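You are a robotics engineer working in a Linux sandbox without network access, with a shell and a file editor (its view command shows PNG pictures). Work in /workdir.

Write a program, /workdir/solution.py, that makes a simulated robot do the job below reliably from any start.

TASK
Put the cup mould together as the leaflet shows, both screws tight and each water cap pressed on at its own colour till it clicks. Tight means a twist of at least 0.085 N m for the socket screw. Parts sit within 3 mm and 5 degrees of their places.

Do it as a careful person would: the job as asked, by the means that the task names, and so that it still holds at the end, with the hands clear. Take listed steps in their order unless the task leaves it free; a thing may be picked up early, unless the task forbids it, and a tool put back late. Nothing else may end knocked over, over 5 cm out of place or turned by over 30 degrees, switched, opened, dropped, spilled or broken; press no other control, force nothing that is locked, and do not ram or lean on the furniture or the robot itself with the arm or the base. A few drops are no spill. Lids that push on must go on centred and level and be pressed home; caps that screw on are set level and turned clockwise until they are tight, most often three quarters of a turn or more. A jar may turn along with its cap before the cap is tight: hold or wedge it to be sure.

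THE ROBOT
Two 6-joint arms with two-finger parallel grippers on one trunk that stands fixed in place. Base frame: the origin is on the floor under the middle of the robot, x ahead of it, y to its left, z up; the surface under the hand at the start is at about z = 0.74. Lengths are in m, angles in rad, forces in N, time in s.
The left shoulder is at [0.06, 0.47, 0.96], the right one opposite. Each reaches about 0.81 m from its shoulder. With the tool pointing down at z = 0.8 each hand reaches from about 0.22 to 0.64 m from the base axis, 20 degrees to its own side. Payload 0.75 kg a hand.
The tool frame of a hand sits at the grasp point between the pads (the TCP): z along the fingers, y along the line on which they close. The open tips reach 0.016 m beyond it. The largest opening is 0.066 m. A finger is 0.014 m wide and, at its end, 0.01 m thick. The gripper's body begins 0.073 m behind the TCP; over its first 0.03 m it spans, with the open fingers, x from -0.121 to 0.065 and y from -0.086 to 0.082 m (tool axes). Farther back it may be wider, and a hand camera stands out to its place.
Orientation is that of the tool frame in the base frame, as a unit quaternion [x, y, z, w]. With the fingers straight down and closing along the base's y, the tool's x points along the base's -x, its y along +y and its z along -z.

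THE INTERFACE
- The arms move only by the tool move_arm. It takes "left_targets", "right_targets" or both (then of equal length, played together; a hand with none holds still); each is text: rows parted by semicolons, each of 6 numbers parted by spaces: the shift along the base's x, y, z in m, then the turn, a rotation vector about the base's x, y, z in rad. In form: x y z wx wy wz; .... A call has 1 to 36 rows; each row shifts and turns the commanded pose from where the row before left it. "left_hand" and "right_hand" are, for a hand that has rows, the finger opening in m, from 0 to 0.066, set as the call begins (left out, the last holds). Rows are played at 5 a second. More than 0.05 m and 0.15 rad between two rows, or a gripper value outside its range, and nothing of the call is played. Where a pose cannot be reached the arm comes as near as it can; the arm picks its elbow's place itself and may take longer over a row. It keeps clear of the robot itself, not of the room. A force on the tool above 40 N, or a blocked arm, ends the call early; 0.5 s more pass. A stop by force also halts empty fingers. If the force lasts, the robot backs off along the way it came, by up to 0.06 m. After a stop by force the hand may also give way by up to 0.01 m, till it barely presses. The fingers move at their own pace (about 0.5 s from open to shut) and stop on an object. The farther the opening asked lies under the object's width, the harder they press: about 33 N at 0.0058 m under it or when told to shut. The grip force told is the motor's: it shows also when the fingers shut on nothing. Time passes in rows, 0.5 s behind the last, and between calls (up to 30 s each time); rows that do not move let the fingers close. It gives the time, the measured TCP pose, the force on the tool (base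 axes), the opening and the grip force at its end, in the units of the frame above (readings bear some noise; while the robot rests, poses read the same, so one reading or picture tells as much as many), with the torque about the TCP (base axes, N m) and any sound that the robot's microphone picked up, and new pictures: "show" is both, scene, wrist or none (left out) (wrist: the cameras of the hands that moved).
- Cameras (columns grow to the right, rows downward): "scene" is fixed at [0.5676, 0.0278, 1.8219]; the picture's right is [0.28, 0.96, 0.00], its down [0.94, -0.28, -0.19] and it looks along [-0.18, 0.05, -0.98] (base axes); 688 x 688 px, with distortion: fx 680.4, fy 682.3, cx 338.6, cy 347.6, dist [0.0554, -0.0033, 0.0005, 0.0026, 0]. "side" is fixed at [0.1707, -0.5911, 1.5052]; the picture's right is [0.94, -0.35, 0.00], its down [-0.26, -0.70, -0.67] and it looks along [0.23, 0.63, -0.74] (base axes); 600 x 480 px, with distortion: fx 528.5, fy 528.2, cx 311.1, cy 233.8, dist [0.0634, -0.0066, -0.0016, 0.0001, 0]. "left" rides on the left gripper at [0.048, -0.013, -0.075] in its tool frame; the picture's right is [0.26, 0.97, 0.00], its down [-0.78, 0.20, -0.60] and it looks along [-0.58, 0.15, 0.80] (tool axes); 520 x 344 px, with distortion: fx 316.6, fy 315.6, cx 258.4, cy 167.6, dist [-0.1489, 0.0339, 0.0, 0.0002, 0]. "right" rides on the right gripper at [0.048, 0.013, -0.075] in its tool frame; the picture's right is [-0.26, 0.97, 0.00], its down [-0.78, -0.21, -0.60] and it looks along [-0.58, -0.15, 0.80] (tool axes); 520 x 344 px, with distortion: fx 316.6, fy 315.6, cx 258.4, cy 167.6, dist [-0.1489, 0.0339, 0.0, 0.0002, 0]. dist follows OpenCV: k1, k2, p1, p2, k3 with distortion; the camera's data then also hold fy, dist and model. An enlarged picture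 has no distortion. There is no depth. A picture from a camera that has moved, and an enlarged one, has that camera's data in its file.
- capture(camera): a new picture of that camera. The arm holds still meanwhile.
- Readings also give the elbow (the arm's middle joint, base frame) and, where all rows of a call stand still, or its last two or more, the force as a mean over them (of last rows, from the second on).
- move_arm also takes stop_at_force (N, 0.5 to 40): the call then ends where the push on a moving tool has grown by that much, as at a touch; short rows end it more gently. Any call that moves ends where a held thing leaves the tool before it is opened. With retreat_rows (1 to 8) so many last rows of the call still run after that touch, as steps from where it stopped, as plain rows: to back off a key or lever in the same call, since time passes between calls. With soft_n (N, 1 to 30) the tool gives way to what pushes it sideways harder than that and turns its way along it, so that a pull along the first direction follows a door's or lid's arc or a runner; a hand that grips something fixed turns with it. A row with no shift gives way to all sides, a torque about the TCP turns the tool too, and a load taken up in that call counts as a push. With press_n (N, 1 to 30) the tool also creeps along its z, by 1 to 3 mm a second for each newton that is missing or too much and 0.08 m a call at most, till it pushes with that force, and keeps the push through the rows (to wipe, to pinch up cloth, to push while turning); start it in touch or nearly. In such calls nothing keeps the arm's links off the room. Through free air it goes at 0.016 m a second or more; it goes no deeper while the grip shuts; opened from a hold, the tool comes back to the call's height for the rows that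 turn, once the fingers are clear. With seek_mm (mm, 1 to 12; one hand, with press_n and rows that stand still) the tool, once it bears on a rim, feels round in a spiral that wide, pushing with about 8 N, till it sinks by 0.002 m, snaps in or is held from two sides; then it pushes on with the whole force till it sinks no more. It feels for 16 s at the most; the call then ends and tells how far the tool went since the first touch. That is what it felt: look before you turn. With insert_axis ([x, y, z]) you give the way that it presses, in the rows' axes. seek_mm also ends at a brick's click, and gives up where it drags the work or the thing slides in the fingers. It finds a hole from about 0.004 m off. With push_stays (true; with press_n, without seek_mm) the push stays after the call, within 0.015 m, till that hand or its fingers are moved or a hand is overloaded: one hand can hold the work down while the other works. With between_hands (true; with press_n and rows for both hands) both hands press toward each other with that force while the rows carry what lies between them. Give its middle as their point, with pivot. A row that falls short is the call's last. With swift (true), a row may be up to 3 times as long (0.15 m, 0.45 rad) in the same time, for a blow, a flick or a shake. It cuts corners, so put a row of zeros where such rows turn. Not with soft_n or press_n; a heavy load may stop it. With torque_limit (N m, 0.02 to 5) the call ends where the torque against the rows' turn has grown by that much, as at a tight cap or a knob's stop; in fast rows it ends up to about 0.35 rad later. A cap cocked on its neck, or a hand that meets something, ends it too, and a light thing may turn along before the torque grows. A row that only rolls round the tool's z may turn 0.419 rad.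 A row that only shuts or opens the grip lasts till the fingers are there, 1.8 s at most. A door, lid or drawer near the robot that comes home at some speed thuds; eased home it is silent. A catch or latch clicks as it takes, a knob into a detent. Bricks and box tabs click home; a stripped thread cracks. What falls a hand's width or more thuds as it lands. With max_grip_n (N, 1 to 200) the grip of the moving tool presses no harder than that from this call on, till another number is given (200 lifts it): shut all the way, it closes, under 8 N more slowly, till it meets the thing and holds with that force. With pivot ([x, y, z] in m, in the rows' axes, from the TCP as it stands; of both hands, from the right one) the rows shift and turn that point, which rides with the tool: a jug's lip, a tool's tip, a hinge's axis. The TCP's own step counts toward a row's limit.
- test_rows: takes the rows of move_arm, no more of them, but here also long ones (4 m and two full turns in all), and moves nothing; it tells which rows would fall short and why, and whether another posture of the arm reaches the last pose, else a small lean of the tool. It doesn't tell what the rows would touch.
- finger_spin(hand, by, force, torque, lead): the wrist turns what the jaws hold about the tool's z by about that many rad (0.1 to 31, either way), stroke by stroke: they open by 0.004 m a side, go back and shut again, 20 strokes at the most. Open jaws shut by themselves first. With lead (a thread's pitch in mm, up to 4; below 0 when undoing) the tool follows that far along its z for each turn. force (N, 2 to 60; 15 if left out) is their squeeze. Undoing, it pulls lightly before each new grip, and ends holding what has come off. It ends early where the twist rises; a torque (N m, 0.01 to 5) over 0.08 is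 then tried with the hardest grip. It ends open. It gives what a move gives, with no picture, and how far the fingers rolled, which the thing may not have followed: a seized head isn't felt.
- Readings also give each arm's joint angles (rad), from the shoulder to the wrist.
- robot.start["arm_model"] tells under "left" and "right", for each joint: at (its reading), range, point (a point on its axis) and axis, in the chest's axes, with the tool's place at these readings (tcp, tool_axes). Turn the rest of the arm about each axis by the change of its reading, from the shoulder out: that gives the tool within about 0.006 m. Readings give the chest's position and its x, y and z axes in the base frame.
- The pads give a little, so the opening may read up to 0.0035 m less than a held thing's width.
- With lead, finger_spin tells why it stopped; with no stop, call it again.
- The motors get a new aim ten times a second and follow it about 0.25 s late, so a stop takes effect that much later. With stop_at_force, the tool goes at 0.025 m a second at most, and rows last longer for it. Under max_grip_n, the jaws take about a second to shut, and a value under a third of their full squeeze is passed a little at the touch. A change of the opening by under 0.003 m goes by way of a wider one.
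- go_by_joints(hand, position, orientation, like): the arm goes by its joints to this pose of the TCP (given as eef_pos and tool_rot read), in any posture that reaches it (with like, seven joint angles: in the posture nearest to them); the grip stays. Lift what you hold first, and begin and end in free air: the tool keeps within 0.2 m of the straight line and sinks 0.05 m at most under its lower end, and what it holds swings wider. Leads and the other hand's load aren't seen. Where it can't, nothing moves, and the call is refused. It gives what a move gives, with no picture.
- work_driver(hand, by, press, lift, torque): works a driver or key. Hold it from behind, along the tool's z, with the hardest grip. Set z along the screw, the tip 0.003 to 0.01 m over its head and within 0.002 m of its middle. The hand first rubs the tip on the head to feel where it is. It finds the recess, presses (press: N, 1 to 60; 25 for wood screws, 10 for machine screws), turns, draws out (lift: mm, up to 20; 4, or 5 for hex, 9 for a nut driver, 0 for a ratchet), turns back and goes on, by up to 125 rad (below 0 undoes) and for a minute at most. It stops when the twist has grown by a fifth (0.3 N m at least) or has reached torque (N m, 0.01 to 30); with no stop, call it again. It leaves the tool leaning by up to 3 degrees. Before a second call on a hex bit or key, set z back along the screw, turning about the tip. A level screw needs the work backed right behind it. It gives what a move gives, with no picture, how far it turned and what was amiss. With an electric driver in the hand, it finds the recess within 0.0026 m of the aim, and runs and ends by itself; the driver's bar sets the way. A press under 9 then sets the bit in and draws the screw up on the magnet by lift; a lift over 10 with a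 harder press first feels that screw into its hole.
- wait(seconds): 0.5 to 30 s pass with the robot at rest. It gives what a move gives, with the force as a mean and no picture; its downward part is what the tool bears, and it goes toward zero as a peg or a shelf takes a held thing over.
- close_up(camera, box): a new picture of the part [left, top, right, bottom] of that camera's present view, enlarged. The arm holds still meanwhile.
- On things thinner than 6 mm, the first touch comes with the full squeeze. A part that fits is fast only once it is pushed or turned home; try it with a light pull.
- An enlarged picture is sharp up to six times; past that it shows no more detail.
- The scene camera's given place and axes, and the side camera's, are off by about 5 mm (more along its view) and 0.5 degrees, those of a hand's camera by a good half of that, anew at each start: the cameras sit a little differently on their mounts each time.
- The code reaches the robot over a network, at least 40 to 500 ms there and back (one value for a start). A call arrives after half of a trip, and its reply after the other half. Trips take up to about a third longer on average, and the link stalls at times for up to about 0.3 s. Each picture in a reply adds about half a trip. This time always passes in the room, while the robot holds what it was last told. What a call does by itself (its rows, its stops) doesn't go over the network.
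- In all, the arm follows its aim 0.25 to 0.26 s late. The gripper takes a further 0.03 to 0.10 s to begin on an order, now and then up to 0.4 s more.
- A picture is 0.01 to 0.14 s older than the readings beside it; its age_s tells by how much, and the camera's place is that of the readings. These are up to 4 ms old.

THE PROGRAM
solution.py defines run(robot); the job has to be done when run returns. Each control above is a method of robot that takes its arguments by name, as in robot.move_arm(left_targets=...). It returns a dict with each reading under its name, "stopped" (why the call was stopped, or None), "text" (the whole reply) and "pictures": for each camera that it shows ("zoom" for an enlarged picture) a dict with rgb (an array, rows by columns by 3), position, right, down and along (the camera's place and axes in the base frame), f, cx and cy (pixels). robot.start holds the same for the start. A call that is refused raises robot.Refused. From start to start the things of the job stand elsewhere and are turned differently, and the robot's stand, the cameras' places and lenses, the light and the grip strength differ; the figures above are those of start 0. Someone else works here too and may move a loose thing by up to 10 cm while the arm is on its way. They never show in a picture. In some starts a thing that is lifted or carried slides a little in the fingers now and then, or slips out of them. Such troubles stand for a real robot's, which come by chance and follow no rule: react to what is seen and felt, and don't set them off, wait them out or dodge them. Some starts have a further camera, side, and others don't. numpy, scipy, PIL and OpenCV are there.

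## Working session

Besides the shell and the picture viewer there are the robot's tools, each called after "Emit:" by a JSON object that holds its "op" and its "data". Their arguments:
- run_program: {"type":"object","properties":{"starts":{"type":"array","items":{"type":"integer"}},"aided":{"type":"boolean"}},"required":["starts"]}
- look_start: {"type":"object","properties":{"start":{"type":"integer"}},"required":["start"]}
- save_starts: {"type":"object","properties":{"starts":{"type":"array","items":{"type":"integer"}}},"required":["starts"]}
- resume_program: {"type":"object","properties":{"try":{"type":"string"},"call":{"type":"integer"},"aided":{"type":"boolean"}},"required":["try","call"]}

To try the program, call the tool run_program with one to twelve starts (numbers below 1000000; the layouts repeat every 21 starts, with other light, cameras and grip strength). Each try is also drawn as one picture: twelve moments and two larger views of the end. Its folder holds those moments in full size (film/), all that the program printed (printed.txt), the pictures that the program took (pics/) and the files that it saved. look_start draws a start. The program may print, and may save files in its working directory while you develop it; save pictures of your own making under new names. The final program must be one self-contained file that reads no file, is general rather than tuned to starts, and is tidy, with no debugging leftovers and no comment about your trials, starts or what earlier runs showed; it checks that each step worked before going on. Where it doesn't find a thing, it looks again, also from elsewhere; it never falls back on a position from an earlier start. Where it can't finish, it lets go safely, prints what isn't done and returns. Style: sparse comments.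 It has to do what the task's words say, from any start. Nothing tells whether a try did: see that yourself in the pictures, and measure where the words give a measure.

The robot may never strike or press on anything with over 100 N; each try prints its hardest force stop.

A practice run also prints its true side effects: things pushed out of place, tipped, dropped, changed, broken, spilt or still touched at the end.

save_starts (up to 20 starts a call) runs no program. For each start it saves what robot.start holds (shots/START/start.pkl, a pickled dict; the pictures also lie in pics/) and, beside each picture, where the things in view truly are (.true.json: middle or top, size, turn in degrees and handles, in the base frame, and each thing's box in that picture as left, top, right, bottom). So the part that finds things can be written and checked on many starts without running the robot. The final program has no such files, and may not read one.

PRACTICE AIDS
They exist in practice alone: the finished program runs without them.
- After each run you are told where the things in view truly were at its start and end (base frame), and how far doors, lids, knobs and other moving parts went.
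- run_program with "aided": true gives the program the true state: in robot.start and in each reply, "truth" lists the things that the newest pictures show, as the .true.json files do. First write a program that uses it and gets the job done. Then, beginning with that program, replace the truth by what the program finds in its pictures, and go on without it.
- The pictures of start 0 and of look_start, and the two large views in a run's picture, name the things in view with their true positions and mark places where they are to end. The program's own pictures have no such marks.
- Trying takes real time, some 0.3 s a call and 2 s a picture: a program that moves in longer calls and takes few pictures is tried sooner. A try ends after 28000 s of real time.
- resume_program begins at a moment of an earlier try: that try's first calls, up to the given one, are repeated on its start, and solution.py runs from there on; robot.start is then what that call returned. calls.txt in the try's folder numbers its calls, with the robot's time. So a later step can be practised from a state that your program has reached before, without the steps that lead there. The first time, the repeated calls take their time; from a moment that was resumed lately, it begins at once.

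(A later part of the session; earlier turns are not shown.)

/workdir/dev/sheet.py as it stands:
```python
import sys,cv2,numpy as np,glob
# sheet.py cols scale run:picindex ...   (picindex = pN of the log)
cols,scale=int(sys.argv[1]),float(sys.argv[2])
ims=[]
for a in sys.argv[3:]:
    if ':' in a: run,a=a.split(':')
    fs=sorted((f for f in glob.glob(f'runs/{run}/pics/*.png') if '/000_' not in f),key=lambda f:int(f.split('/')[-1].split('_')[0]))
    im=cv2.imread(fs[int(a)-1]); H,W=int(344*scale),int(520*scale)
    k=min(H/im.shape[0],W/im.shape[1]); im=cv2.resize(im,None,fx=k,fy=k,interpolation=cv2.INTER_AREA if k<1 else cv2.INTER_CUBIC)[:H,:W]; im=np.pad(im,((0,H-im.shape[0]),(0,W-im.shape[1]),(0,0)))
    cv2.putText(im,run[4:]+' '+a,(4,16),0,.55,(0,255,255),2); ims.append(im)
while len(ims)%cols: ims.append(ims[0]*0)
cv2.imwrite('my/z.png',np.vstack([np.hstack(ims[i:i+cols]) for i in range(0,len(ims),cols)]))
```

View /workdir/start0/pics/000_scene.png

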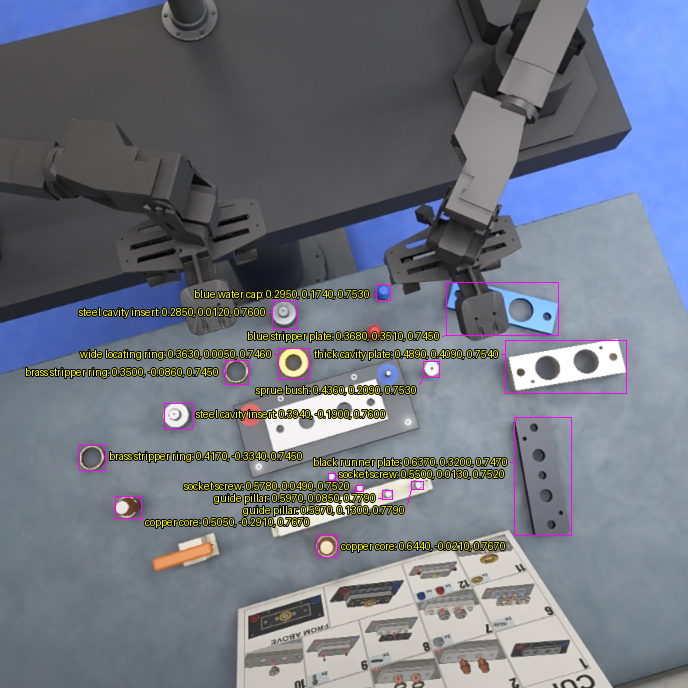

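```bash
cd /workdir; dev/L 013_start6 | cut -c1-200 | sed -n 331,420p; echo; dev/L 013_start1 | grep -n -B6 -A3 "TROUBLE" | cut -c1-220; ls runs/013_start6; sed -n 90,100p runs/013_start6/calls.txt | cut -c1-300
```

```text
[382 p123 760s 860r] top 0.97 [0.22 0.22]
[382 p123 760s 860r] placed 0.7 [ -0.3 0.2 2.6 -8.6 -11.6 -0. ]
[383 p123 762s 861r] runner left 0.0 [array([1.47 , 4.588, 0.066, 0.055, 0.025, 0. ]), array([ 0.789, -1.571, 0.066, 0.055, 0.025, 0. ])] [0.6034 0.3682 0.74 ] [0.4678 0.0813 0.81 ] True
[385 p124 768s 865r] locate 319 0.89 [-0.4 0. -0.2 1.3 -0.1 -0.8] 3.7
[385 p124 768s 865r] seen runner 0.73 [ 0.3 -0.2 0. ]
[387 p125 771s 868r] locate 241 0.9 [ 0.2 0. 0.3 -0.1 -0. -0.3] 3.6
[387 p125 771s 868r] seen runner 0.74 [-0.1 0.1 -0. ]
[390 p125 775s 871r] at grasp 2 [ 0.7 -0.3 0.2 -0.2 -10.1 1.5]
[391 p125 776s 872r] gripped 0.052 21.2 [ 0.8 0.3 0.2 2.4 -10.6 2.1]
[392 p125 780s 875r] TEXT | heard: thud | stopped in row 15 (left hand): the held thing left the tool; the commanded pose is now the measured one
[392 p125 780s 875r] TROUBLE the left arm was stopped: stopped in row 15 (left hand): the held thing left the tool; the commanded pose is now the measured one
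[405 p135 788s 890r] still there collar 0.86 [0. 0.]
[405 p135 788s 890r] still there bush 0.76 [ 0. -0.]
[405 p135 788s 890r] still there blue cap 0.73 [0. 0.]
[405 p135 788s 890r] still there red cap 0.73 [ 0. -0.]
[405 p135 788s 890r] still there screw 0.77 [0. 0.]
[405 p135 788s 890r] still there screw 0.74 [0.1 0.1]
[405 p135 788s 892r] missing []
[405 p135 788s 892r] runner left 0.0 [array([1.444, 4.613, 0.066, 0.055, 0.025, 0. ]), array([ 0.79 , -1.571, 0.066, 0.055, 0.025, 0. ])] [0.593 0.3706 0.74 ] [0.4678 0.0813 0.81 ] True
[407 p136 800s 897r] locate 321 0.87 [-0.8 0.2 -0.5 1.7 0.9 -0.6] 3.7
[407 p136 800s 897r] seen runner 0.75 [ 0.7 -0.4 0. ]
[409 p137 802s 899r] locate 251 0.89 [ 0.9 -1. 0.8 0.1 -1.5 -1. ] 3.6
[409 p137 802s 899r] seen runner 0.73 [-0.8 1.2 -0. ]
[413 p137 808s 902r] at grasp 3 [ 1.2 -0.2 -0.3 -5.2 -5.2 -0. ]
[414 p137 809s 902r] gripped 0.052 21.6 [ 0.8 -0.1 -0.3 -4.9 -3.2 -4. ]
[415 p137 813s 905r] lifted 0.052 [1.7, 0.1, -7.5]
[416 p138 813s 906r] in hand 0.86 [ 1.16 0.02 -3.03] [-0.06 -0.53 0.03]
[418 p139 817s 911r] in hand 0.93 [ 1.26 -0.08 -8.02] [-0.15 -1.41 0.07]
[418 p139 817s 911r] locate 159 0.76 [-0.4 0.3 -0.2 -2.5 3.7 -2.3] 2.7
[418 p139 817s 911r] top 0.53 [0.22 0.22]
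[420 p140 819s 913r] in hand 0.93 [ 1.42 -0.02 -8.3 ] [-0.14 -1.57 0.02]
[420 p140 819s 913r] locate 167 0.77 [ 0.1 -0.2 0.2 -2.4 -3.5 0.4] 1.8
[420 p140 819s 913r] top 0.24 [0.22 0.22]
[420 p140 819s 913r] hover [-2.25 0.74 15.78 -0.1 -0.29 0.54]
[421 p140 821s 914r] ready [ 0.28 -0.17 15.85 0.18 -0.25 0.15]
[422 p140 822s 915r] touch [ 0.65 0.2 11.72 0.06 -0.13 -0.02] [-7.3, 7.1, -2.0]
[423 p140 826s 921r] rubbed [-1.11 -0.13 5.15 -0.19 0.68 -0.15] [-0.8, 0.0, -2.7]
[424 p140 827s 923r] down [-0.63 -0.15 0.37 -0.11 0.28 -0.02] [8.7, -8.7, 0.4]
[425 p140 829s 925r] pressed 6 [-0.55 -0.08 0.16 0.17 -0. -0.04] [6.2, -6.0, -2.2]
[429 p141 833s 931r] locate 295 0.92 [-0.1 -1.6 -0.2 4.5 1.6 1.8] 2.8
[429 p141 833s 931r] placed 0.88 [-0.5 -0.1 -0. 1.7 1.2 1.1]
[430 p141 836s 935r] screw left 8.0 [array([ 0.484, -0.655, 0.024, 0.055, 0.036, 0. ]), array([ 1.484, -0.655, 0.024, 0.055, 0.025, 0. ])] [0.5579 0.1073 0.74 ] [0.4508 0.1383 0.81 ] True
[432 p142 842s 940r] locate 306 0.83 [ 0.9 0.7 0.6 -0.7 -0.3 1.5] 3.6
[432 p142 842s 940r] seen screw 0.66 [-0.8 -0.3 -0. ]
[434 p143 844s 942r] locate 297 0.8 [ 0.2 -0.2 0.6 2.9 2.8 3.5] 3.6
[434 p143 844s 942r] seen screw 0.62 [ 0.9 0.1 -0. ]
[439 p143 851s 945r] at grasp 4 [ 1.6 -1. 2.5 1.7 -11. 1.8]
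[440 p143 852s 946r] gripped 0.0088 21.5 [ 1.7 -0.6 1.3 2.6 -13. 1.3]
[441 p143 856s 949r] lifted 0.0083 [-0.5, 0.3, -3.5]
[442 p144 856s 950r] in hand 0.66 [ 1.11 -0.06 -0.36] [-0.01 -0.69 0. ]
[444 p145 858s 954r] in hand 0.65 [ 1.46 0. -0.3 ] [ 0.01 -1.34 0. ]
[444 p145 858s 954r] locate 464 0.89 [ 1. -0.9 1. 7.2 8.8 0.9] 2.7
[444 p145 858s 954r] top 0.91 [-0.19 0.11]
[446 p146 860s 956r] in hand 0.62 [ 1.48 0.03 -0.27] [ 0.02 -1.47 0. ]
[446 p146 860s 957r] locate 457 0.91 [0.1 0.1 0.1 1.2 1.6 0.7] 1.5
[446 p146 860s 957r] top 0.88 [-0.29 0.13]
[446 p146 860s 957r] hover [-0.35 0.59 20.16 0.16 0.18 0.13]
[448 p146 863s 961r] ready [-1.82 0.07 14.91 0.03 0.35 0.03]
[449 p146 864s 962r] touch [ 0.72 -0.06 14.58 0.03 -0.35 -0.38] [0.5, 0.0, 2.3]
[450 p146 868s 969r] rubbed [-1.68 0.6 7.48 0.1 0.55 -0.44] [-5.6, 4.2, 0.5]
[451 p146 869s 972r] TRUTH {'name': 'socket screw', 'centre': [0.442, 0.138, 0.822], 'size': [0.01, 0.01, 0.024], 'yaw': 53.0, 'tilt': 0, 'foot_top_z': [0.81, 0.834]}
[451 p146 869s 972r] down [-0.41 0.01 -0.04 -0.1 -0.16 -0. ] [4.4, -3.1, 10.9]
[452 p146 871s 975r] pressed 6 [-0.41 0.01 -0.04 -0.1 -0.16 -0. ] [-0.1, 0.6, 9.7]
[456 p147 876s 983r] locate 526 0.78 [ 0.3 -0.8 0.2 4.3 0.8 -1.8] 2.5
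[456 p147 876s 983r] top 0.94 [-0.31 0.31]
[456 p147 876s 983r] placed 0.53 [ 0.2 0.2 -0.5 -1.5 1.6 0. ]
[457 p147 879s 985r] screw left 36.0 [array([ 1.209, -0.524, 0.024, 0.055, 0.036, 0. ]), array([ 1.757, -0.524, 0.024, 0.055, 0.025, 0. ])] [0.6483 0.0649 0.74 ] [0.4847 0.0243 0.81 ] True
[459 p148 883s 987r] locate 156 0.82 [ 1.2 1.2 1.9 -1.8 -0.6 3. ] 3.6
[459 p148 883s 987r] seen screw 0.49 [-1.7 -0.5 -0. ]
[461 p149 885s 990r] locate 181 0.81 [ 0.6 -0.5 -0.1 -0.5 0.1 -1.7] 3.6
[461 p149 885s 990r] seen screw 0.54 [1.5 0.3 0. ]
[466 p149 891s 994r] at grasp 4 [ -0.1 0.4 -0.2 -6. -10.9 -0.2]
[467 p149 893s 995r] gripped 0.0085 20.8 [ -0.2 0.4 -0.4 -11.1 -6.6 -0.8]
[468 p149 896s 997r] lifted 0.0085 [1.4, -0.2, -1.1]
[469 p150 896s 998r] in hand 0.61 [ 0.97 -0.18 -0.34] [-0.07 -0.29 -0. ]
[471 p151 900s 1001r] in hand 0.66 [ 1.66 -0.22 -0.52] [-0.1 -0.93 -0. ]
[471 p151 900s 1002r] locate 251 0.87 [ 1.4 -0.1 1. 3.9 3. 5.5] 2.8
[471 p151 900s 1002r] top 0.82 [-0.45 0.29]
[473 p152 901s 1005r] in hand 0.7 [ 1.92 -0.21 -0.73] [-0.12 -1.32 -0. ]
[473 p152 901s 1005r] locate 236 0.89 [-0.6 -0.9 -0.8 2.7 0.5 1.7] 1.8
[473 p152 901s 1005r] top 0.98 [-0.42 0.32]
[473 p152 901s 1005r] hover [ 0.6 1.13 19.92 0.12 -0.67 0.24]
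[475 p152 904s 1007r] ready [-0.39 0.79 17.12 0.02 -0.32 -0.23]
[476 p152 905s 1007r] touch [ 0.41 1.78 13.45 0.14 -0.04 0.38] [-4.2, 6.0, 2.0]
[477 p152 909s 1013r] rubbed [-1.64 1.01 7.73 0.3 0.71 0.35] [-2.1, 1.9, 2.2]
[478 p152 910s 1015r] TRUTH {'name': 'socket screw', 'centre': [0.476, 0.024, 0.822], 'size': [0.01, 0.01, 0.024], 'yaw': 176.0, 'tilt': 0, 'foot_top_z': [0.81, 0.834]}
[478 p152 910s 1015r] down [-0.54 -0.46 0.19 -0.04 0.18 0.06] [-1.2, 0.2, 4.4]
[479 p152 912s 1018r] TRUTH {'name': 'socket screw', 'centre': [0.477, 0.024, 0.822], 'size': [0.01, 0.01, 0.024], 'yaw': 177.0, 'tilt': 0, 'foot_top_z': [0.81, 0.834]}
[479 p152 912s 1018r] pressed 6 [ 0.38 0.18 0.16 -0.05 -0.07 -0.12] [-0.9, 0.0, 10.8]
[480 p152 913s 1022r] TRUTH {'name': 'socket screw', 'centre': [0.442, 0.138, 0.822], 'size': [0.01, 0.01, 0.024], 'yaw': 54.0, 'tilt': 0, 'foot_top_z': [0.81, 0.834]}

14-[40 p25 155s 355r] seen core 0.64 [ 0.1 -0.4 0. ]
15-[42 p26 157s 359r] locate 235 0.87 [-0.5 0.1 0.6 -2.2 -2.8 1.7] 3.9
16-[42 p26 157s 359r] seen core 0.67 [ 0.1 -0. -0. ]
17-[44 p26 161s 361r] at grasp 1 [-0.3 0.1 -0.3 3.5 -9.3 1. ]
18-[45 p26 162s 362r] gripped 0.0292 32.9 [ -0.1 0.2 -0.6 4.5 -12.2 1.1]
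19-[46 p26 164s 363r] TEXT | stopped in row 10 (right hand): the held thing left the tool; the commanded pose is now the measured one
20:[46 p26 164s 363r] TROUBLE the right arm was stopped: stopped in row 10 (right hand): the held thing left the tool; the commanded pose is now the measured one
21-[62 p39 173s 382r] still there stripper 0.85 [0. 0.]
22-[62 p39 173s 382r] still there cavity 0.83 [ 0. -0.]
23-[62 p39 173s 382r] still there runner 0.71 [-0. -0.]
calls.txt
film
film.png
log.pkl
pics
printed.txt
solution.py
90 250.7 s move_arm
91 251.8 s move_arm
92 252.8 s move_arm
93 253.9 s move_arm
94 255.0 s move_arm
95 256.2 s move_arm
96 260.3 s move_arm
97 261.6 s move_arm
98 263.2 s move_arm
99 269.1 s move_arm
100 269.2 s capture
```

```bash
cd /workdir; dev/L 013_start6 | sed -n '421,$p' | grep -v "locate\|top \|placed" | sed "s/{'name': 'socket screw', 'centre'://; s/'size': \[0.01, 0.01, 0.024\], //; s/'tilt': 0, //" | cut -c1-150 | head -150
```

```text
[481 p152 914s 1026r] TRUTH  [0.477, 0.024, 0.822], 'yaw': 178.0, 'foot_top_z': [0.81, 0.834]}
[484 p153 919s 1030r] tighten left 0.0 [ 52.5 -127.5] [0.0041 0. 0.034 ]
[491 p154 932s 1041r] stroke 0 68.84 [ 0.5 0.3 -0.5 2.1 2.3 -5.3]
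[492 p154 933s 1043r] shut 0.0092 20.7 [-0.07, -0.17, 0.01]
[493 p154 936s 1048r] TRUTH  [0.442, 0.138, 0.822], 'yaw': -5.0, 'foot_top_z': [0.81, 0.834]}
[493 p154 936s 1048r] 0.0092 [-6.7, 5.2, 1.2] [-0.02, -0.18, -0.03] [-0.6 -0.1 0.3 -0.7 3.1 -4.7]
[494 p154 938s 1053r] TRUTH  [0.442, 0.138, 0.822], 'yaw': -64.0, 'foot_top_z': [0.81, 0.834]}
[494 p154 938s 1053r] TRUTH  [0.477, 0.024, 0.822], 'yaw': 177.0, 'foot_top_z': [0.81, 0.834]}
[494 p154 938s 1053r] 0.0091 [5.0, -5.0, -4.6] [-0.1, -0.01, 0.07] [ 0.5 0.6 -0.4 3.8 2.4 1.9]
[495 p154 940s 1060r] TRUTH  [0.442, 0.138, 0.821], 'yaw': -123.0, 'foot_top_z': [0.809, 0.833]}
[495 p154 940s 1060r] TRUTH  [0.477, 0.024, 0.822], 'yaw': 178.0, 'foot_top_z': [0.81, 0.834]}
[495 p154 940s 1060r] 0.0091 [5.7, -4.6, -5.6] [-0.16, -0.1, 0.0] [-0.3 0.3 0. 1.1 -0.6 5.1]
[504 p155 955s 1073r] stroke 1 68.83 [ 0.4 1.2 -0.9 -1.5 -9.6 -0.5]
[505 p155 956s 1076r] shut 0.0091 21.0 [-0.03, -0.02, 0.0]
[506 p155 959s 1080r] TRUTH  [0.442, 0.138, 0.821], 'yaw': 179.0, 'foot_top_z': [0.809, 0.833]}
[506 p155 959s 1080r] 0.0091 [-6.6, 5.5, 1.0] [-0.14, -0.09, 0.08] [ 0.3 0.4 -0.7 -1.8 -3.4 7.8]
[507 p155 961s 1088r] TRUTH  [0.442, 0.138, 0.821], 'yaw': 120.0, 'foot_top_z': [0.809, 0.833]}
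[507 p155 961s 1088r] 0.0091 [5.7, -5.6, -0.2] [-0.15, -0.17, 0.04] [-0.3 0.1 -0.7 -5.4 -0.9 1. ]
[508 p155 964s 1097r] TRUTH  [0.442, 0.138, 0.821], 'yaw': 65.0, 'foot_top_z': [0.809, 0.833]}
[508 p155 964s 1097r] TRUTH  [0.477, 0.025, 0.822], 'yaw': 177.0, 'foot_top_z': [0.81, 0.834]}
[508 p155 964s 1097r] 0.009 [6.4, -6.2, -0.1] [0.02, 0.08, -0.01] [ 0.1 -0.4 -0.2 -2.8 -2. -1.1]
[510 p155 966s 1103r] TRUTH  [0.477, 0.025, 0.822], 'yaw': 178.0, 'foot_top_z': [0.81, 0.834]}
[516 p156 977s 1110r] stroke 2 68.23 [-0.4 0.2 0.4 -3.9 -6. -1.3]
[517 p156 978s 1112r] TRUTH  [0.442, 0.138, 0.821], 'yaw': 66.0, 'foot_top_z': [0.809, 0.833]}
[517 p156 978s 1112r] shut 0.0087 21.2 [0.14, 0.06, -0.02]
[518 p156 980s 1119r] TRUTH  [0.442, 0.138, 0.821], 'yaw': 8.0, 'foot_top_z': [0.809, 0.833]}
[518 p156 980s 1119r] TRUTH  [0.477, 0.024, 0.822], 'yaw': 177.0, 'foot_top_z': [0.81, 0.834]}
[518 p156 980s 1119r] 0.0086 [-4.3, 4.5, 4.2] [0.18, 0.14, -0.03] [ 0.2 0.5 0.4 0.2 -0.7 -8. ]
[519 p156 983s 1125r] TRUTH  [0.443, 0.138, 0.821], 'yaw': -50.0, 'foot_top_z': [0.809, 0.833]}
[519 p156 983s 1125r] 0.0086 [8.3, -6.1, -0.3] [0.08, 0.17, 0.0] [ 0.2 0.8 0.1 1.3 5.6 -0.4]
[520 p156 986s 1131r] TRUTH  [0.443, 0.138, 0.821], 'yaw': -108.0, 'foot_top_z': [0.808, 0.833]}
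[520 p156 986s 1131r] 0.0086 [7.6, -5.1, 0.0] [-0.03, 0.07, 0.01] [ 1.5 0.3 0.7 0.1 -1.4 -1.8]
[521 p156 987s 1134r] TRUTH  [0.442, 0.138, 0.821], 'yaw': -108.0, 'foot_top_z': [0.809, 0.833]}
[521 p156 987s 1134r] TRUTH  [0.477, 0.024, 0.822], 'yaw': 178.0, 'foot_top_z': [0.81, 0.834]}
[527 p157 998s 1141r] stroke 3 67.71 [ 0.2 -0.1 0.2 0.9 -4.1 0.5]
[528 p157 999s 1143r] shut 0.0084 20.7 [0.02, 0.16, 0.01]
[529 p157 1001s 1150r] TRUTH  [0.442, 0.138, 0.82], 'yaw': -167.0, 'foot_top_z': [0.808, 0.832]}
[529 p157 1001s 1150r] 0.0084 [-4.0, 5.0, 4.8] [0.09, 0.1, 0.04] [-0.7 0.7 0. 1.9 -3. -0. ]
[530 p157 1004s 1158r] TRUTH  [0.442, 0.138, 0.82], 'yaw': 134.0, 'foot_top_z': [0.808, 0.832]}
[530 p157 1004s 1158r] TRUTH  [0.477, 0.024, 0.822], 'yaw': 177.0, 'foot_top_z': [0.81, 0.834]}
[530 p157 1004s 1158r] 0.0084 [8.0, -6.4, 0.0] [0.07, 0.16, 0.04] [ 0.1 1.3 -0.3 -4.4 -6.3 4.1]
[531 p157 1006s 1165r] TRUTH  [0.442, 0.138, 0.82], 'yaw': 74.0, 'foot_top_z': [0.808, 0.832]}
[531 p157 1006s 1165r] 0.0084 [6.5, -4.2, 0.0] [-0.11, -0.06, 0.04] [ 1.3 0.5 0.4 -5.8 -7.8 5.3]
[540 p158 1020s 1176r] stroke 4 67.77 [ 1.2 -0.7 0.5 -7.5 -13.7 1.9]
[541 p158 1022s 1178r] shut 0.0086 20.9 [0.12, 0.07, -0.01]
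[542 p158 1024s 1186r] TRUTH  [0.442, 0.138, 0.82], 'yaw': 14.0, 'foot_top_z': [0.808, 0.832]}
[542 p158 1024s 1186r] 0.0085 [-8.6, 6.9, 2.7] [-0.04, -0.16, -0.01] [ 0. 0.2 0.9 -5.1 -1.2 -7.1]
[543 p158 1026s 1194r] TRUTH  [0.442, 0.138, 0.82], 'yaw': -45.0, 'foot_top_z': [0.808, 0.832]}
[543 p158 1026s 1194r] 0.0085 [4.8, -6.0, 1.0] [-0.06, -0.03, 0.03] [ 0.2 0.5 0.3 -2.6 2.9 -2.7]
[544 p158 1029s 1202r] TRUTH  [0.442, 0.138, 0.82], 'yaw': -105.0, 'foot_top_z': [0.808, 0.832]}
[544 p158 1029s 1202r] 0.0085 [8.5, -6.4, 1.4] [-0.06, 0.09, 0.06] [ 0.2 0.3 0.6 -2.5 1.5 -2.9]
[549 p159 1039s 1214r] stroke 5 66.59 [-0.4 0.1 0.5 -1.9 0.1 -0.4]
[550 p159 1040s 1216r] TRUTH  [0.441, 0.138, 0.82], 'yaw': -104.0, 'foot_top_z': [0.808, 0.832]}
[550 p159 1040s 1216r] TRUTH  [0.476, 0.025, 0.822], 'yaw': 178.0, 'foot_top_z': [0.81, 0.834]}
[550 p159 1040s 1216r] shut 0.0082 20.2 [0.16, 0.02, -0.03]
[551 p159 1042s 1221r] TRUTH  [0.442, 0.138, 0.819], 'yaw': -164.0, 'foot_top_z': [0.807, 0.831]}
[551 p159 1042s 1221r] 0.0082 [-6.3, 4.7, 2.0] [-0.05, -0.13, 0.01] [-0.4 0.5 0.6 1.9 -2.7 -6.9]
[552 p159 1045s 1226r] TRUTH  [0.442, 0.138, 0.819], 'yaw': 136.0, 'foot_top_z': [0.807, 0.831]}
[552 p159 1045s 1226r] 0.0082 [7.6, -6.2, 0.1] [0.16, 0.12, 0.01] [ 0.2 1.1 1. 1.6 0.9 -2.6]
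[553 p159 1047s 1232r] TRUTH  [0.442, 0.138, 0.819], 'yaw': 77.0, 'foot_top_z': [0.807, 0.831]}
[553 p159 1047s 1232r] 0.0082 [7.8, -6.1, -0.5] [0.04, 0.13, 0.05] [0.6 0.5 0.7 1.6 3.6 3.3]
[560 p160 1059s 1247r] stroke 6 66.17 [ 0.6 -0.4 0. -4.2 -5.3 -7.2]
[561 p160 1061s 1250r] TRUTH  [0.477, 0.024, 0.822], 'yaw': 175.0, 'foot_top_z': [0.81, 0.834]}
[561 p160 1061s 1250r] shut 0.0088 20.8 [0.06, 0.08, -0.04]
[562 p160 1063s 1256r] TRUTH  [0.443, 0.138, 0.819], 'yaw': 18.0, 'foot_top_z': [0.807, 0.831]}
[562 p160 1063s 1256r] 0.0088 [-6.2, 5.7, 2.3] [-0.12, -0.09, 0.0] [ 0.7 -0.3 -0.1 5.1 -1.6 4.5]
[563 p160 1066s 1264r] TRUTH  [0.443, 0.138, 0.819], 'yaw': -42.0, 'foot_top_z': [0.807, 0.831]}
[563 p160 1066s 1264r] 0.0088 [5.0, -4.9, -4.8] [-0.06, -0.11, 0.01] [ 0.6 0.6 -0.9 3.6 3.3 1.4]
[564 p160 1068s 1269r] TRUTH  [0.443, 0.138, 0.819], 'yaw': -101.0, 'foot_top_z': [0.807, 0.831]}
[564 p160 1068s 1269r] 0.0088 [7.7, -6.0, -4.9] [0.05, 0.07, 0.02] [ 1.9 0.3 -1. 2.3 -1. 6.8]
[569 p161 1078s 1279r] stroke 7 66.06 [ 0.2 0.3 -0.3 4.2 1.4 -3.6]
[570 p161 1080s 1281r] TRUTH  [0.476, 0.025, 0.822], 'yaw': 177.0, 'foot_top_z': [0.81, 0.834]}
[570 p161 1080s 1281r] shut 0.0087 21.0 [0.0, 0.13, 0.03]
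[571 p161 1082s 1289r] TRUTH  [0.442, 0.138, 0.818], 'yaw': -160.0, 'foot_top_z': [0.806, 0.83]}
[571 p161 1082s 1289r] 0.0087 [-6.3, 6.4, 0.6] [-0.16, -0.11, 0.05] [-0.6 0. -0.5 3.8 -0.4 -1.9]
[572 p161 1084s 1296r] TRUTH  [0.442, 0.138, 0.818], 'yaw': 140.0, 'foot_top_z': [0.806, 0.83]}
[572 p161 1084s 1296r] 0.0087 [7.2, -6.6, -5.9] [0.0, 0.05, 0.03] [-0.3 0.4 -0.5 -0.4 1.6 0.2]
[573 p161 1087s 1304r] TRUTH  [0.443, 0.139, 0.818], 'yaw': 82.0, 'foot_top_z': [0.806, 0.83]}
[573 p161 1087s 1304r] 0.0086 [10.6, -9.2, -3.1] [0.09, 0.2, 0.07] [ 1.6 1. -0.6 -5. -6.4 11.6]
[580 p162 1099s 1315r] stroke 8 65.37 [-0.8 -0.4 -0. -2.6 0.8 -3.3]
[581 p162 1100s 1318r] TRUTH  [0.442, 0.138, 0.818], 'yaw': 83.0, 'foot_top_z': [0.806, 0.83]}
[581 p162 1100s 1318r] TRUTH  [0.476, 0.025, 0.822], 'yaw': 178.0, 'foot_top_z': [0.81, 0.834]}
[581 p162 1100s 1318r] shut 0.009 21.1 [0.0, 0.03, 0.02]
[582 p162 1103s 1323r] TRUTH  [0.442, 0.138, 0.818], 'yaw': 47.0, 'foot_top_z': [0.806, 0.83]}
[582 p162 1103s 1323r] 0.0089 [-3.0, 2.9, 3.7] [0.04, 0.18, 0.11] [-0. -0.2 1. 0. -7.4 9.5]
[583 p162 1105s 1326r] TRUTH  [0.442, 0.138, 0.818], 'yaw': 46.0, 'foot_top_z': [0.806, 0.83]}
[583 p162 1105s 1326r] 0.0089 [7.2, -6.7, -0.1] [0.01, -0.04, 0.09] [-0.1 -0. -0.1 -9. -4. 2.6]
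[584 p162 1108s 1329r] TRUTH  [0.442, 0.138, 0.818], 'yaw': 45.0, 'foot_top_z': [0.806, 0.83]}
[584 p162 1108s 1329r] TRUTH  [0.475, 0.024, 0.822], 'yaw': 177.0, 'foot_top_z': [0.81, 0.834]}
[584 p162 1108s 1329r] 0.0088 [5.3, -5.7, -0.6] [-0.06, 0.01, 0.06] [ 0.2 0.8 -0.7 -7. -1.7 6.8]
[592 p163 1121s 1341r] stroke 9 65.26 [-0.1 0.2 -0.2 -1.6 -7.6 5.8]
[593 p163 1123s 1342r] TRUTH  [0.475, 0.025, 0.822], 'yaw': 178.0, 'foot_top_z': [0.81, 0.834]}
[593 p163 1123s 1342r] shut 0.009 21.4 [0.05, -0.13, 0.01]
[594 p163 1125s 1347r] 0.009 [-7.3, 5.9, 2.1] [-0.03, -0.1, 0.06] [-1.3 0.2 0.4 3.1 0.8 -1. ]
[595 p163 1128s 1351r] TRUTH  [0.443, 0.138, 0.818], 'yaw': 43.0, 'foot_top_z': [0.806, 0.83]}
[595 p163 1128s 1351r] TRUTH  [0.475, 0.024, 0.822], 'yaw': 177.0, 'foot_top_z': [0.81, 0.834]}
[595 p163 1128s 1351r] 0.009 [8.8, -7.2, 0.7] [0.07, 0.12, 0.1] [-0. 0.2 0.1 -5. -0.6 4.3]
[596 p163 1130s 1355r] TRUTH  [0.475, 0.024, 0.822], 'yaw': 178.0, 'foot_top_z': [0.81, 0.834]}
[596 p163 1130s 1355r] 0.009 [7.5, -6.5, -0.4] [-0.11, -0.23, 0.03] [ 1.7 2.1 0.3 -3.6 -4.5 0.8]
[605 p164 1144s 1368r] stroke 10 64.98 [ 0.1 -1.2 1.9 -9.5 -14. 1.5]
[606 p164 1145s 1370r] shut 0.0089 20.9 [0.01, 0.14, 0.05]
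[607 p164 1148s 1373r] TRUTH  [0.442, 0.138, 0.818], 'yaw': 39.0, 'foot_top_z': [0.806, 0.83]}
[607 p164 1148s 1373r] 0.0088 [-6.6, 6.0, 2.9] [-0.05, -0.09, 0.07] [-0.7 0.4 1.6 -1.5 -1.5 6.8]
[608 p164 1150s 1377r] TRUTH  [0.442, 0.138, 0.818], 'yaw': 38.0, 'foot_top_z': [0.806, 0.83]}
[608 p164 1150s 1377r] 0.008 [7.9, -6.9, 1.0] [-0.03, -0.07, 0.04] [ 1. -3.1 1.5 -12.3 -7.2 6.8]
[609 p164 1152s 1380r] TEXT | stopped in row 5 (left hand): the held thing left the tool; the commanded pose is now the measured one
Traceback (most recent call last):
 File "solution.py", line 1864, in run
 job.assemble()
 ~~~~~~~~~~~~^^
 File "solution.py", line 1845, in assemble
 self.tighten(screw)
 ~~~~~~~~~~~~^^^^^^^
 File "solution.py", line 1801, in tighten
 arm.go([at(yaw) for yaw in part], free=False, push=2.0 if stroke < 3 else 0.0)
 ~~~~~~^^^^^^^^^^^^^^^^^^^^^^^^^^^^^^^^^^^^^^^^^^^^^^^^^^^^^^^^^^^^^^^^^^^^^^^^
 File "solution.py", line 1014, in go
 self.follow([self.joints(T) for T in poses], opening, free, **options)
 ~~~~~~~~~~~^^^^^^^^^^^^^^^^^^^^^^^^^^^^^^^^^^^^^^^^^^^^^^^^^^^^^^^^^^^
 File "solution.py", line 996, in follow
 self.play(aims + aims[-1:], opening, **options)
 ~~~~~~~~~^^^^^^^^^^^^^^^^^^^^^^^^^^^^^^^^^^^^^^
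 File "solution.py", line 983, in play
 raise Trouble(f"the {self.side} arm was stopped: {self.reading['stopped']}")
<run_path>.Trouble: the left arm was stopped: stopped in row 5 (left hand): the held thing left the tool; the commanded pose is now the measured one
```

```bash
cd /workdir; dev/L 013_start1 | sed -n '/tighten/,$p' | grep -v "locate\|top \|placed" | sed "s/{'name': 'socket screw', 'centre'://; s/'size': \[0.01, 0.01, 0.024\], //; s/'tilt': 0, //; s/'foot_top_z'://" | cut -c1-130 | awk '/tighten/{print; n=0} /stroke/{n++} n>=8 || n<=1' | cut -d' ' -f5- | head -150; dev/L 013_start1 | grep TRUTH | head -5 | cut -c1-170
```

```text
tighten left 8.0 [ 37.5 -142.5] [0.0023 0. 0.0351]
tighten left 8.0 [ 37.5 -142.5] [0.0023 0. 0.0351]
stroke 0 68.73 [-0.3 0.9 -1.1 4.9 8.8 3.8]
shut 0.0086 33.2 [0.06, -0.06, 0.01]
TRUTH  [0.442, 0.037, 0.822], 'yaw': -67.0,  [0.81, 0.834]}
0.0085 [7.7, -9.3, -0.2] [0.16, 0.09, 0.0] [-0.6 -0.8 -2.1 7.5 -1.2 -1.3]
TRUTH  [0.442, 0.038, 0.822], 'yaw': -124.0,  [0.81, 0.834]}
0.0085 [-4.7, 5.3, 1.3] [-0.15, -0.01, 0.06] [-0.6 -0.6 -1.1 -1.4 -9.8 6.4]
TRUTH  [0.442, 0.038, 0.821], 'yaw': 178.0,  [0.809, 0.833]}
0.0084 [-8.2, 6.2, 1.7] [-0.03, -0.07, 0.01] [ -0.6 -0.8 -1. -13.5 -8.5 3.3]
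stroke 7 65.14 [-0.9 0. -0.1 -4.4 -3.1 -3.6]
shut 0.0077 32.8 [0.15, 0.1, 0.02]
TRUTH  [0.442, 0.038, 0.818], 'yaw': 128.0,  [0.806, 0.83]}
TRUTH  [0.476, -0.076, 0.822], 'yaw': 16.0,  [0.81, 0.834]}
0.0079 [8.0, -9.3, -0.6] [0.24, 0.03, -0.02] [-0.4 -0.4 1.6 -3.3 -1.4 1.4]
TRUTH  [0.442, 0.038, 0.818], 'yaw': 68.0,  [0.806, 0.83]}
0.0079 [-8.3, 8.9, 1.7] [-0.01, -0.21, 0.02] [ 0.2 -0.3 1.5 1.1 2.5 2.7]
TRUTH  [0.442, 0.038, 0.818], 'yaw': 8.0,  [0.806, 0.83]}
0.0079 [-8.0, 7.6, -0.3] [-0.1, -0.24, 0.03] [ 0.7 -0.7 1. 0.3 -3.2 -1.5]
stroke 8 64.82 [-0.2 -0. -0.1 2.7 1.5 -0.2]
TRUTH  [0.476, -0.076, 0.822], 'yaw': 17.0,  [0.81, 0.834]}
shut 0.0076 32.9 [0.14, 0.05, 0.03]
TRUTH  [0.443, 0.039, 0.818], 'yaw': -29.0,  [0.806, 0.83]}
TRUTH  [0.476, -0.076, 0.822], 'yaw': 16.0,  [0.81, 0.834]}
0.0085 [7.5, -7.2, -0.2] [0.08, -0.05, 0.13] [ 0.4 0.4 0.1 -2.2 1.2 14.4]
TRUTH  [0.443, 0.038, 0.818], 'yaw': -30.0,  [0.806, 0.83]}
0.0085 [-7.0, 7.8, 1.7] [-0.02, -0.2, 0.13] [ 0.9 0.7 0.1 2.6 7.8 12.9]
TRUTH  [0.443, 0.039, 0.818], 'yaw': -31.0,  [0.806, 0.83]}
0.0084 [-6.8, 7.4, 0.6] [-0.07, -0.09, 0.16] [ 3.4 1.5 1.2 -0.3 -4.4 23.3]
TRUTH  [0.442, 0.038, 0.818], 'yaw': -30.0,  [0.806, 0.83]}
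stroke 9 65.03 [ 0.5 -0.3 -0.2 -1.7 -0.9 -3.8]
shut 0.0086 33.0 [-0.09, -0.12, 0.0]
TRUTH  [0.442, 0.038, 0.818], 'yaw': -31.0,  [0.806, 0.83]}
0.0086 [8.6, -11.0, -3.8] [0.11, 0.07, 0.12] [ 0.5 -0. -0.4 -1.8 1.8 17.5]
TRUTH  [0.442, 0.038, 0.818], 'yaw': -32.0,  [0.806, 0.83]}
0.0088 [-7.9, 7.1, -0.9] [-0.04, -0.11, 0.18] [ 0.4 0.8 0.3 2.7 5.6 16.8]
TRUTH  [0.443, 0.038, 0.818], 'yaw': -33.0,  [0.806, 0.83]}
0.0082 [-9.0, 8.9, -0.4] [-0.24, -0.11, 0.16] [ 1.2 0.1 0.8 7.9 3.8 21.4]
TRUTH  [0.442, 0.038, 0.82], 'yaw': -33.0, 'tilt': 1,  [0.808, 0.832]}
TRUTH  [0.442, 0.038, 0.818], 'yaw': -33.0,  [0.806, 0.83]}
stroke 10 64.71 [-0.1 -0.7 1.8 -6.1 -2.4 -6.9]
shut 0.0 23.7 [0.12, 0.05, 0.03]
0.0 [7.2, -9.5, 0.0] [0.13, 0.07, 0.01] [-0.7 -2.6 4.4 -6.5 -1.8 0.4]
0.0 [-7.3, 6.5, 3.0] [-0.05, -0.1, -0.02] [-0.1 -1.6 4.5 -4.4 -3.8 4. ]
0.0 [-9.5, 8.9, 3.6] [-0.1, -0.02, 0.09] [-2.8 -3.4 4.3 -2.2 2.6 -0.8]
stroke 11 64.62 [ 0. 0.3 0.5 5. -0.1 1.8]
shut 0.0082 32.7 [-0.03, 0.1, 0.01]
TRUTH  [0.443, 0.038, 0.818], 'yaw': -34.0,  [0.806, 0.83]}
0.0081 [9.6, -10.1, -2.3] [0.14, 0.06, 0.13] [ 1.2 -0.7 1.1 -0.3 4. 25.3]
TRUTH  [0.443, 0.038, 0.818], 'yaw': -35.0,  [0.806, 0.83]}
0.0081 [-8.3, 8.0, 1.3] [-0.02, -0.21, 0.19] [ 0.9 0.5 1.2 2.7 8.6 17.4]
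0.0081 [-7.1, 8.1, 0.2] [-0.17, -0.1, 0.17] [ 2.9 1.1 1.6 2.2 1.1 17.6]
tighten right 8.0 [135. -45.] [0.0023 0. 0.0351]
tighten right 8.0 [135. -45.] [0.0023 0. 0.0351]
stroke 0 72.15 [ 1.4 -0.8 0.2 2.4 3.5 -4.9]
shut 0.0091 32.5 [-0.06, 0.25, 0.02]
TRUTH  [0.442, 0.038, 0.818], 'yaw': -34.0,  [0.806, 0.83]}
TRUTH  [0.478, -0.075, 0.822], 'yaw': -43.0,  [0.81, 0.834]}
0.0091 [4.4, 4.1, 3.8] [-0.15, 0.23, 0.05] [-0.7 -1.5 -0.7 -1.5 4.7 2.8]
TRUTH  [0.478, -0.075, 0.822], 'yaw': -103.0,  [0.81, 0.834]}
0.0091 [-10.7, -7.3, 3.7] [0.18, -0.11, 0.04] [-3.2 1.4 -1.2 6.8 2.8 1.7]
TRUTH  [0.478, -0.076, 0.821], 'yaw': -161.0,  [0.809, 0.833]}
0.0091 [-7.8, -6.4, 1.4] [0.14, -0.12, 0.08] [ -2.6 5.1 -0.7 15.3 -11.4 7.6]
TRUTH  [0.477, -0.077, 0.821], 'yaw': -162.0,  [0.809, 0.833]}
TRUTH  [0.478, -0.076, 0.821], 'yaw': -161.0,  [0.809, 0.833]}
stroke 7 68.65 [ 0.1 0.4 -0.3 6.8 1.4 -3.3]
TRUTH  [0.444, 0.037, 0.818], 'yaw': -34.0,  [0.806, 0.83]}
shut 0.0084 32.4 [-0.17, 0.15, 0.02]
TRUTH  [0.444, 0.037, 0.818], 'yaw': -33.0,  [0.806, 0.83]}
TRUTH  [0.478, -0.077, 0.818], 'yaw': 167.0,  [0.806, 0.83]}
0.0084 [0.5, 1.2, 0.3] [0.07, 0.06, -0.01] [-1.5 -2.2 -0.7 -6.2 5.3 0.4]
TRUTH  [0.478, -0.077, 0.818], 'yaw': 107.0,  [0.806, 0.83]}
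0.0084 [-10.2, -9.8, 1.5] [0.15, 0.05, 0.03] [-4.3 0.5 -0.9 -0.4 5.6 3.9]
TRUTH  [0.444, 0.037, 0.818], 'yaw': -34.0,  [0.806, 0.83]}
TRUTH  [0.478, -0.077, 0.818], 'yaw': 47.0,  [0.806, 0.83]}
0.0084 [-10.4, -8.1, -0.9] [0.24, -0.04, 0.04] [-3.9 3.1 -0.9 6. -2.3 10.1]
stroke 8 68.03 [ 0.9 0.9 0.1 6.3 -3.3 -2.8]
TRUTH  [0.444, 0.038, 0.818], 'yaw': -33.0,  [0.806, 0.83]}
shut 0.0084 33.0 [0.1, -0.11, 0.0]
TRUTH  [0.478, -0.076, 0.818], 'yaw': 4.0,  [0.806, 0.83]}
0.0086 [7.7, 7.2, 0.6] [-0.15, 0.15, 0.12] [-0.9 0.7 -0.3 -1.4 2.6 11.9]
TRUTH  [0.444, 0.038, 0.818], 'yaw': -34.0,  [0.806, 0.83]}
TRUTH  [0.478, -0.077, 0.818], 'yaw': 2.0,  [0.806, 0.83]}
0.0086 [-6.8, -6.8, 0.7] [0.11, -0.03, 0.11] [-1.8 2. 0.3 1. -2.4 18.9]
TRUTH  [0.478, -0.077, 0.818], 'yaw': 1.0,  [0.806, 0.83]}
0.0086 [-2.6, -3.6, 0.8] [-0.07, 0.04, 0.14] [-0.3 0.5 -0.5 -4.7 -1.8 17.7]
stroke 9 67.8 [ 0.2 0.1 0.3 -3.7 -5.8 7.2]
shut 0.0088 32.3 [-0.12, 0.17, 0.07]
TRUTH  [0.477, -0.077, 0.818], 'yaw': -10.0,  [0.806, 0.83]}
0.0082 [7.9, 7.3, 1.7] [-0.12, 0.12, 0.02] [-1.4 1. -1.3 -0.7 0.8 6.8]
TRUTH  [0.476, -0.077, 0.818], 'yaw': -36.0,  [0.806, 0.83]}
0.0088 [-7.8, -8.0, 0.3] [0.2, -0.04, 0.05] [-1.5 1.7 -0.8 2.2 -3.8 8.9]
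TEXT | stopped in row 9 (right hand): the held thing left the tool; the commanded pose is now the measured 
last):
1864, in run


1845, in assemble



1801, in tighten
1801, in tighten
in part], free=False, push=2.0 if stroke < 3 else 0.0)

1014, in go
in poses], opening, free, **options)

996, in follow
opening, **options)

983, in play
arm was stopped: {self.reading['stopped']}")
was stopped: stopped in row 9 (right hand): the held thing left the tool; the commanded pose is 
[372 p111 742s 871r] TRUTH {'name': 'socket screw', 'centre': [0.442, 0.037, 0.822], 'size': [0.01, 0.01, 0.024], 'yaw': -9.0, 'tilt': 0, 'foot_top_z': [0.81, 0.834]}
[399 p117 782s 920r] TRUTH {'name': 'socket screw', 'centre': [0.476, -0.076, 0.825], 'size': [0.01, 0.01, 0.024], 'yaw': 16.0, 'tilt': 1, 'foot_top_z': [0.813, 0.837]}
[400 p117 784s 923r] TRUTH {'name': 'socket screw', 'centre': [0.477, -0.077, 0.823], 'size': [0.01, 0.01, 0.024], 'yaw': 17.0, 'tilt': 1, 'foot_top_z': [0.811, 0.835]}
[401 p117 785s 926r] TRUTH {'name': 'socket screw', 'centre': [0.476, -0.077, 0.822], 'size': [0.01, 0.01, 0.024], 'yaw': 16.0, 'tilt': 0, 'foot_top_z': [0.81, 0.834]}
[402 p117 786s 928r] TRUTH {'name': 'socket screw', 'centre': [0.476, -0.077, 0.822], 'size': [0.01, 0.01, 0.024], 'yaw': 17.0, 'tilt': 0, 'foot_top_z': [0.81, 0.834]}
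```

```bash
cd /workdir; grep -l -i '"name": "[^"]*key' -r shots pics start0 runs 2>/dev/null | head; python3 - <<'E'
import json,glob
names={}
for f in glob.glob('**/*.true.json',recursive=True):
    d=json.load(open(f))
    L=d if isinstance(d,list) else d.get('things',d)
    for x in L:
        if isinstance(x,dict): names.setdefault(x['name'],[]).append((f,x))
for n,v in names.items(): print(n,len(v), v[0][1] if 'key' in n or 'hold' in n else '')
E
for r in runs/0{09,10,11,12,13}_*; do echo $r $(grep -o "gripped [0-9.]* [0-9.]*" $r/printed.txt | head -3 | cut -d' ' -f3); done
```

```text
blue stripper plate 80 
thick cavity plate 80 
black runner plate 80 
guide pillar 160 
copper core 160 
brass stripper ring 160 
steel cavity insert 160 
sprue bush 80 
wide locating ring 80 
socket screw 160 
blue water cap 80 
runs/009_start0
runs/010_start3 32.8 32.8 33.1
runs/011_start2 25.1 25.1 24.4
runs/011_start6 21.1 20.8 20.3
runs/012_start2 24.9
runs/013_start0 33.0 32.9 33.0
runs/013_start1 32.9 33.0 33.2
runs/013_start12
runs/013_start2 24.7 24.8 25.3
runs/013_start6 21.1 21.3 21.0
runs/013_start8 32.8 32.7 32.9
```

```bash
cd /workdir; ls my | head -80; ls runs/013_start6/pics | head -8; ls runs/013_start6/film; cat dev/geo.py | head -60
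```

```text
fix.png
hand.pkl
leaf.pkl
leaf.png
obs.pkl
p1a.txt
p1b.txt
pnp9.pkl
pnp9b.pkl
r.png
sc0.png
sc12.png
sc18.png
sc6.png
w21.pkl
w23.pkl
w26.pkl
w29.pkl
w31.pkl
w33.pkl
z.png
000_left.json
000_left.png
000_right.json
000_right.png
000_scene.json
000_scene.png
000_side.json
000_side.png
00_0s.png
01_29s.png
02_118s.png
03_172s.png
04_246s.png
05_309s.png
06_425s.png
07_527s.png
08_708s.png
09_831s.png
10_1082s.png
11_1152s.png
import pickle,sys
exec(''.join(open(f).read() for f in ('dev/head.py','src/kin.py','src/shapes.py','src/parts.py','src/vision.py','src/find.py','src/world.py','dev/log.py','src/arm.py','src/plan.py','src/order.py')))
np.set_printoptions(precision=4,suppress=True,linewidth=160)
def fitgen(view,solids,T,basis,others=(),reaches=(12,8,5,3,2,2,2)):
    for reach in reaches:
        E=outline(view,solids,T,others,3); uv,n=pixels_and_normals(view,E,T); d,w=nearest_edges(view,uv,n,reach)
        def mv(x): return pose(rot(x[3:])@T[:3,:3],T[:3,3]+x[:3])
        J=np.stack([((pixels_and_normals(view,E,mv(np.eye(6)[b]*1e-5))[0]-uv)*n).sum(1)/1e-5 for b in basis],1)
        x=np.zeros(len(basis))
        for it in range(5):
            ww=w/(1+((d-J@x)/(reach/4))**2); x=np.linalg.lstsq(J*np.sqrt(ww)[:,None],d*np.sqrt(ww),rcond=None)[0]
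        X=np.zeros(6); X[list(basis)]=x; T=mv(X)
    return T
def coarse(view,solids,T,R=60,others=()):
    E=outline(view,solids,T,others,4); uv,n=pixels_and_normals(view,E,T)
    gx=cv2.Sobel(view.img,-1,1,0)/8; gy=cv2.Sobel(view.img,-1,0,1)/8
    S=np.zeros((2*R+1,2*R+1)); maps={}
    for (u,v),m in zip(uv.round().astype(int),n):
        b=int(round(np.arctan2(m[1],m[0])/np.pi*8))%8
        if b not in maps:
            c,s=np.cos(b*np.pi/8),np.sin(b*np.pi/8); r=np.maximum(np.linalg.norm(gx*c+gy*s,axis=2)-np.linalg.norm(gx*s-gy*c,axis=2),0)
            maps[b]=np.pad(cv2.GaussianBlur(r/(r+6),(0,0),1.5),R)
        S+=maps[b][v:v+2*R+1,u:u+2*R+1]
    j,i=np.unravel_index(S.argmax(),S.shape)
    return np.array([i-R,j-R])
def shift_plane(view,T,duv):
    p=T[:3,3]; J=np.stack([(view.project(p+e*1e-4)-view.project(p))/1e-4 for e in np.eye(3)[:2]],1)
    return pose(T[:3,:3],p+np.r_[np.linalg.solve(J,duv),0])
def draw(view,items,scale=1,crop=None,others=()):
    im=cv2.resize(view.rgb,None,fx=scale,fy=scale,interpolation=cv2.INTER_CUBIC)
    for k,(solids,T) in enumerate(items):
        E=outline(view,solids,T,[b for j,b in enumerate(items) if j!=k]+list(others),4/scale); uv=pixels_and_normals(view,E,T)[0]
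        for u,v in (uv+.5)*scale-.5: cv2.circle(im,(int(u*16),int(v*16)),12,(0,255,0),-1,cv2.LINE_AA,4)
    if crop is not None:
        (u,v),h=crop; u,v=int(u*scale),int(v*scale); im=np.pad(im,((h,h),(h,h),(0,0)))[v:v+2*h,u:u+2*h]
    return im
NAME={'copper core':'core','brass stripper ring':'ring','guide pillar':'pillar','steel cavity insert':'insert','socket screw':'screw','sprue bush':'bush','wide locating ring':'collar','blue water cap':'blue cap','blue stripper plate':'stripper','thick cavity plate':'cavity','black runner plate':'runner'}
def dimfit(build,p0,obs,prior=1.0,reaches=(10,8,6,5,4,3,3,2,2),verbose=True):
    """obs: list of [view,T,sigma6,others]"""
    names=list(p0); x=np.array([p0[k] for k in names],float); x0=x.copy(); T0=[o[1].copy() for o in obs]
    acc=[np.zeros(6) for o in obs]
    for reach in reaches:
        rows=[];res=[];ws=[]
        for k,o in enumerate(obs):
            view,T,sig=o[:3]; others=o[3] if len(o)>3 else []
            own=apply(inv(T),view.T[:3,3]); S=build(**dict(zip(names,x)))
            steps=[3*np.linalg.norm(own-(s.lo+s.hi)/2)/view.f[0] for s in S]
            def allc(x): return np.vstack([c for s,st in zip(build(**dict(zip(names,x))),steps) for c in s.curves(own,st)])
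            E=allc(x); X=apply(T,E[:,:3]); seen=view.within(view.project(X))&~hidden(X,view.T[:3,3],[(S,T),*others])
            E=E[seen]; uv,n=pixels_and_normals(view,E,T); d,w=nearest_edges(view,uv,n,reach)
            J=np.zeros((len(E),len(x)+6*len(obs)))
            for i in range(len(x)):
                for eps in (1e-4,-1e-4):
                    xx=x.copy(); xx[i]+=eps; E2=allc(xx)
                    if len(E2)==len(seen): break
                J[:,i]=((pixels_and_normals(view,E2[seen],T)[0]-uv)*n).sum(1)/eps
            for b in range(6):
                e=np.eye(6)[b]*1e-6
                J[:,len(x)+6*k+b]=((pixels_and_normals(view,E,pose(rot(e[3:])@T[:3,:3],T[:3,3]+e[:3]))[0]-uv)*n).sum(1)/1e-6
            rows.append(J);res.append(d);ws.append(w)
```

```bash
cd /workdir; python3 dev/sheet.py 2 1.5 013_start6:153 160 16 28; python3 -c "
from PIL import Image; im=Image.open('runs/013_start6/film/10_1082s.png'); print(im.size)"
```

```text
(640, 400)
```

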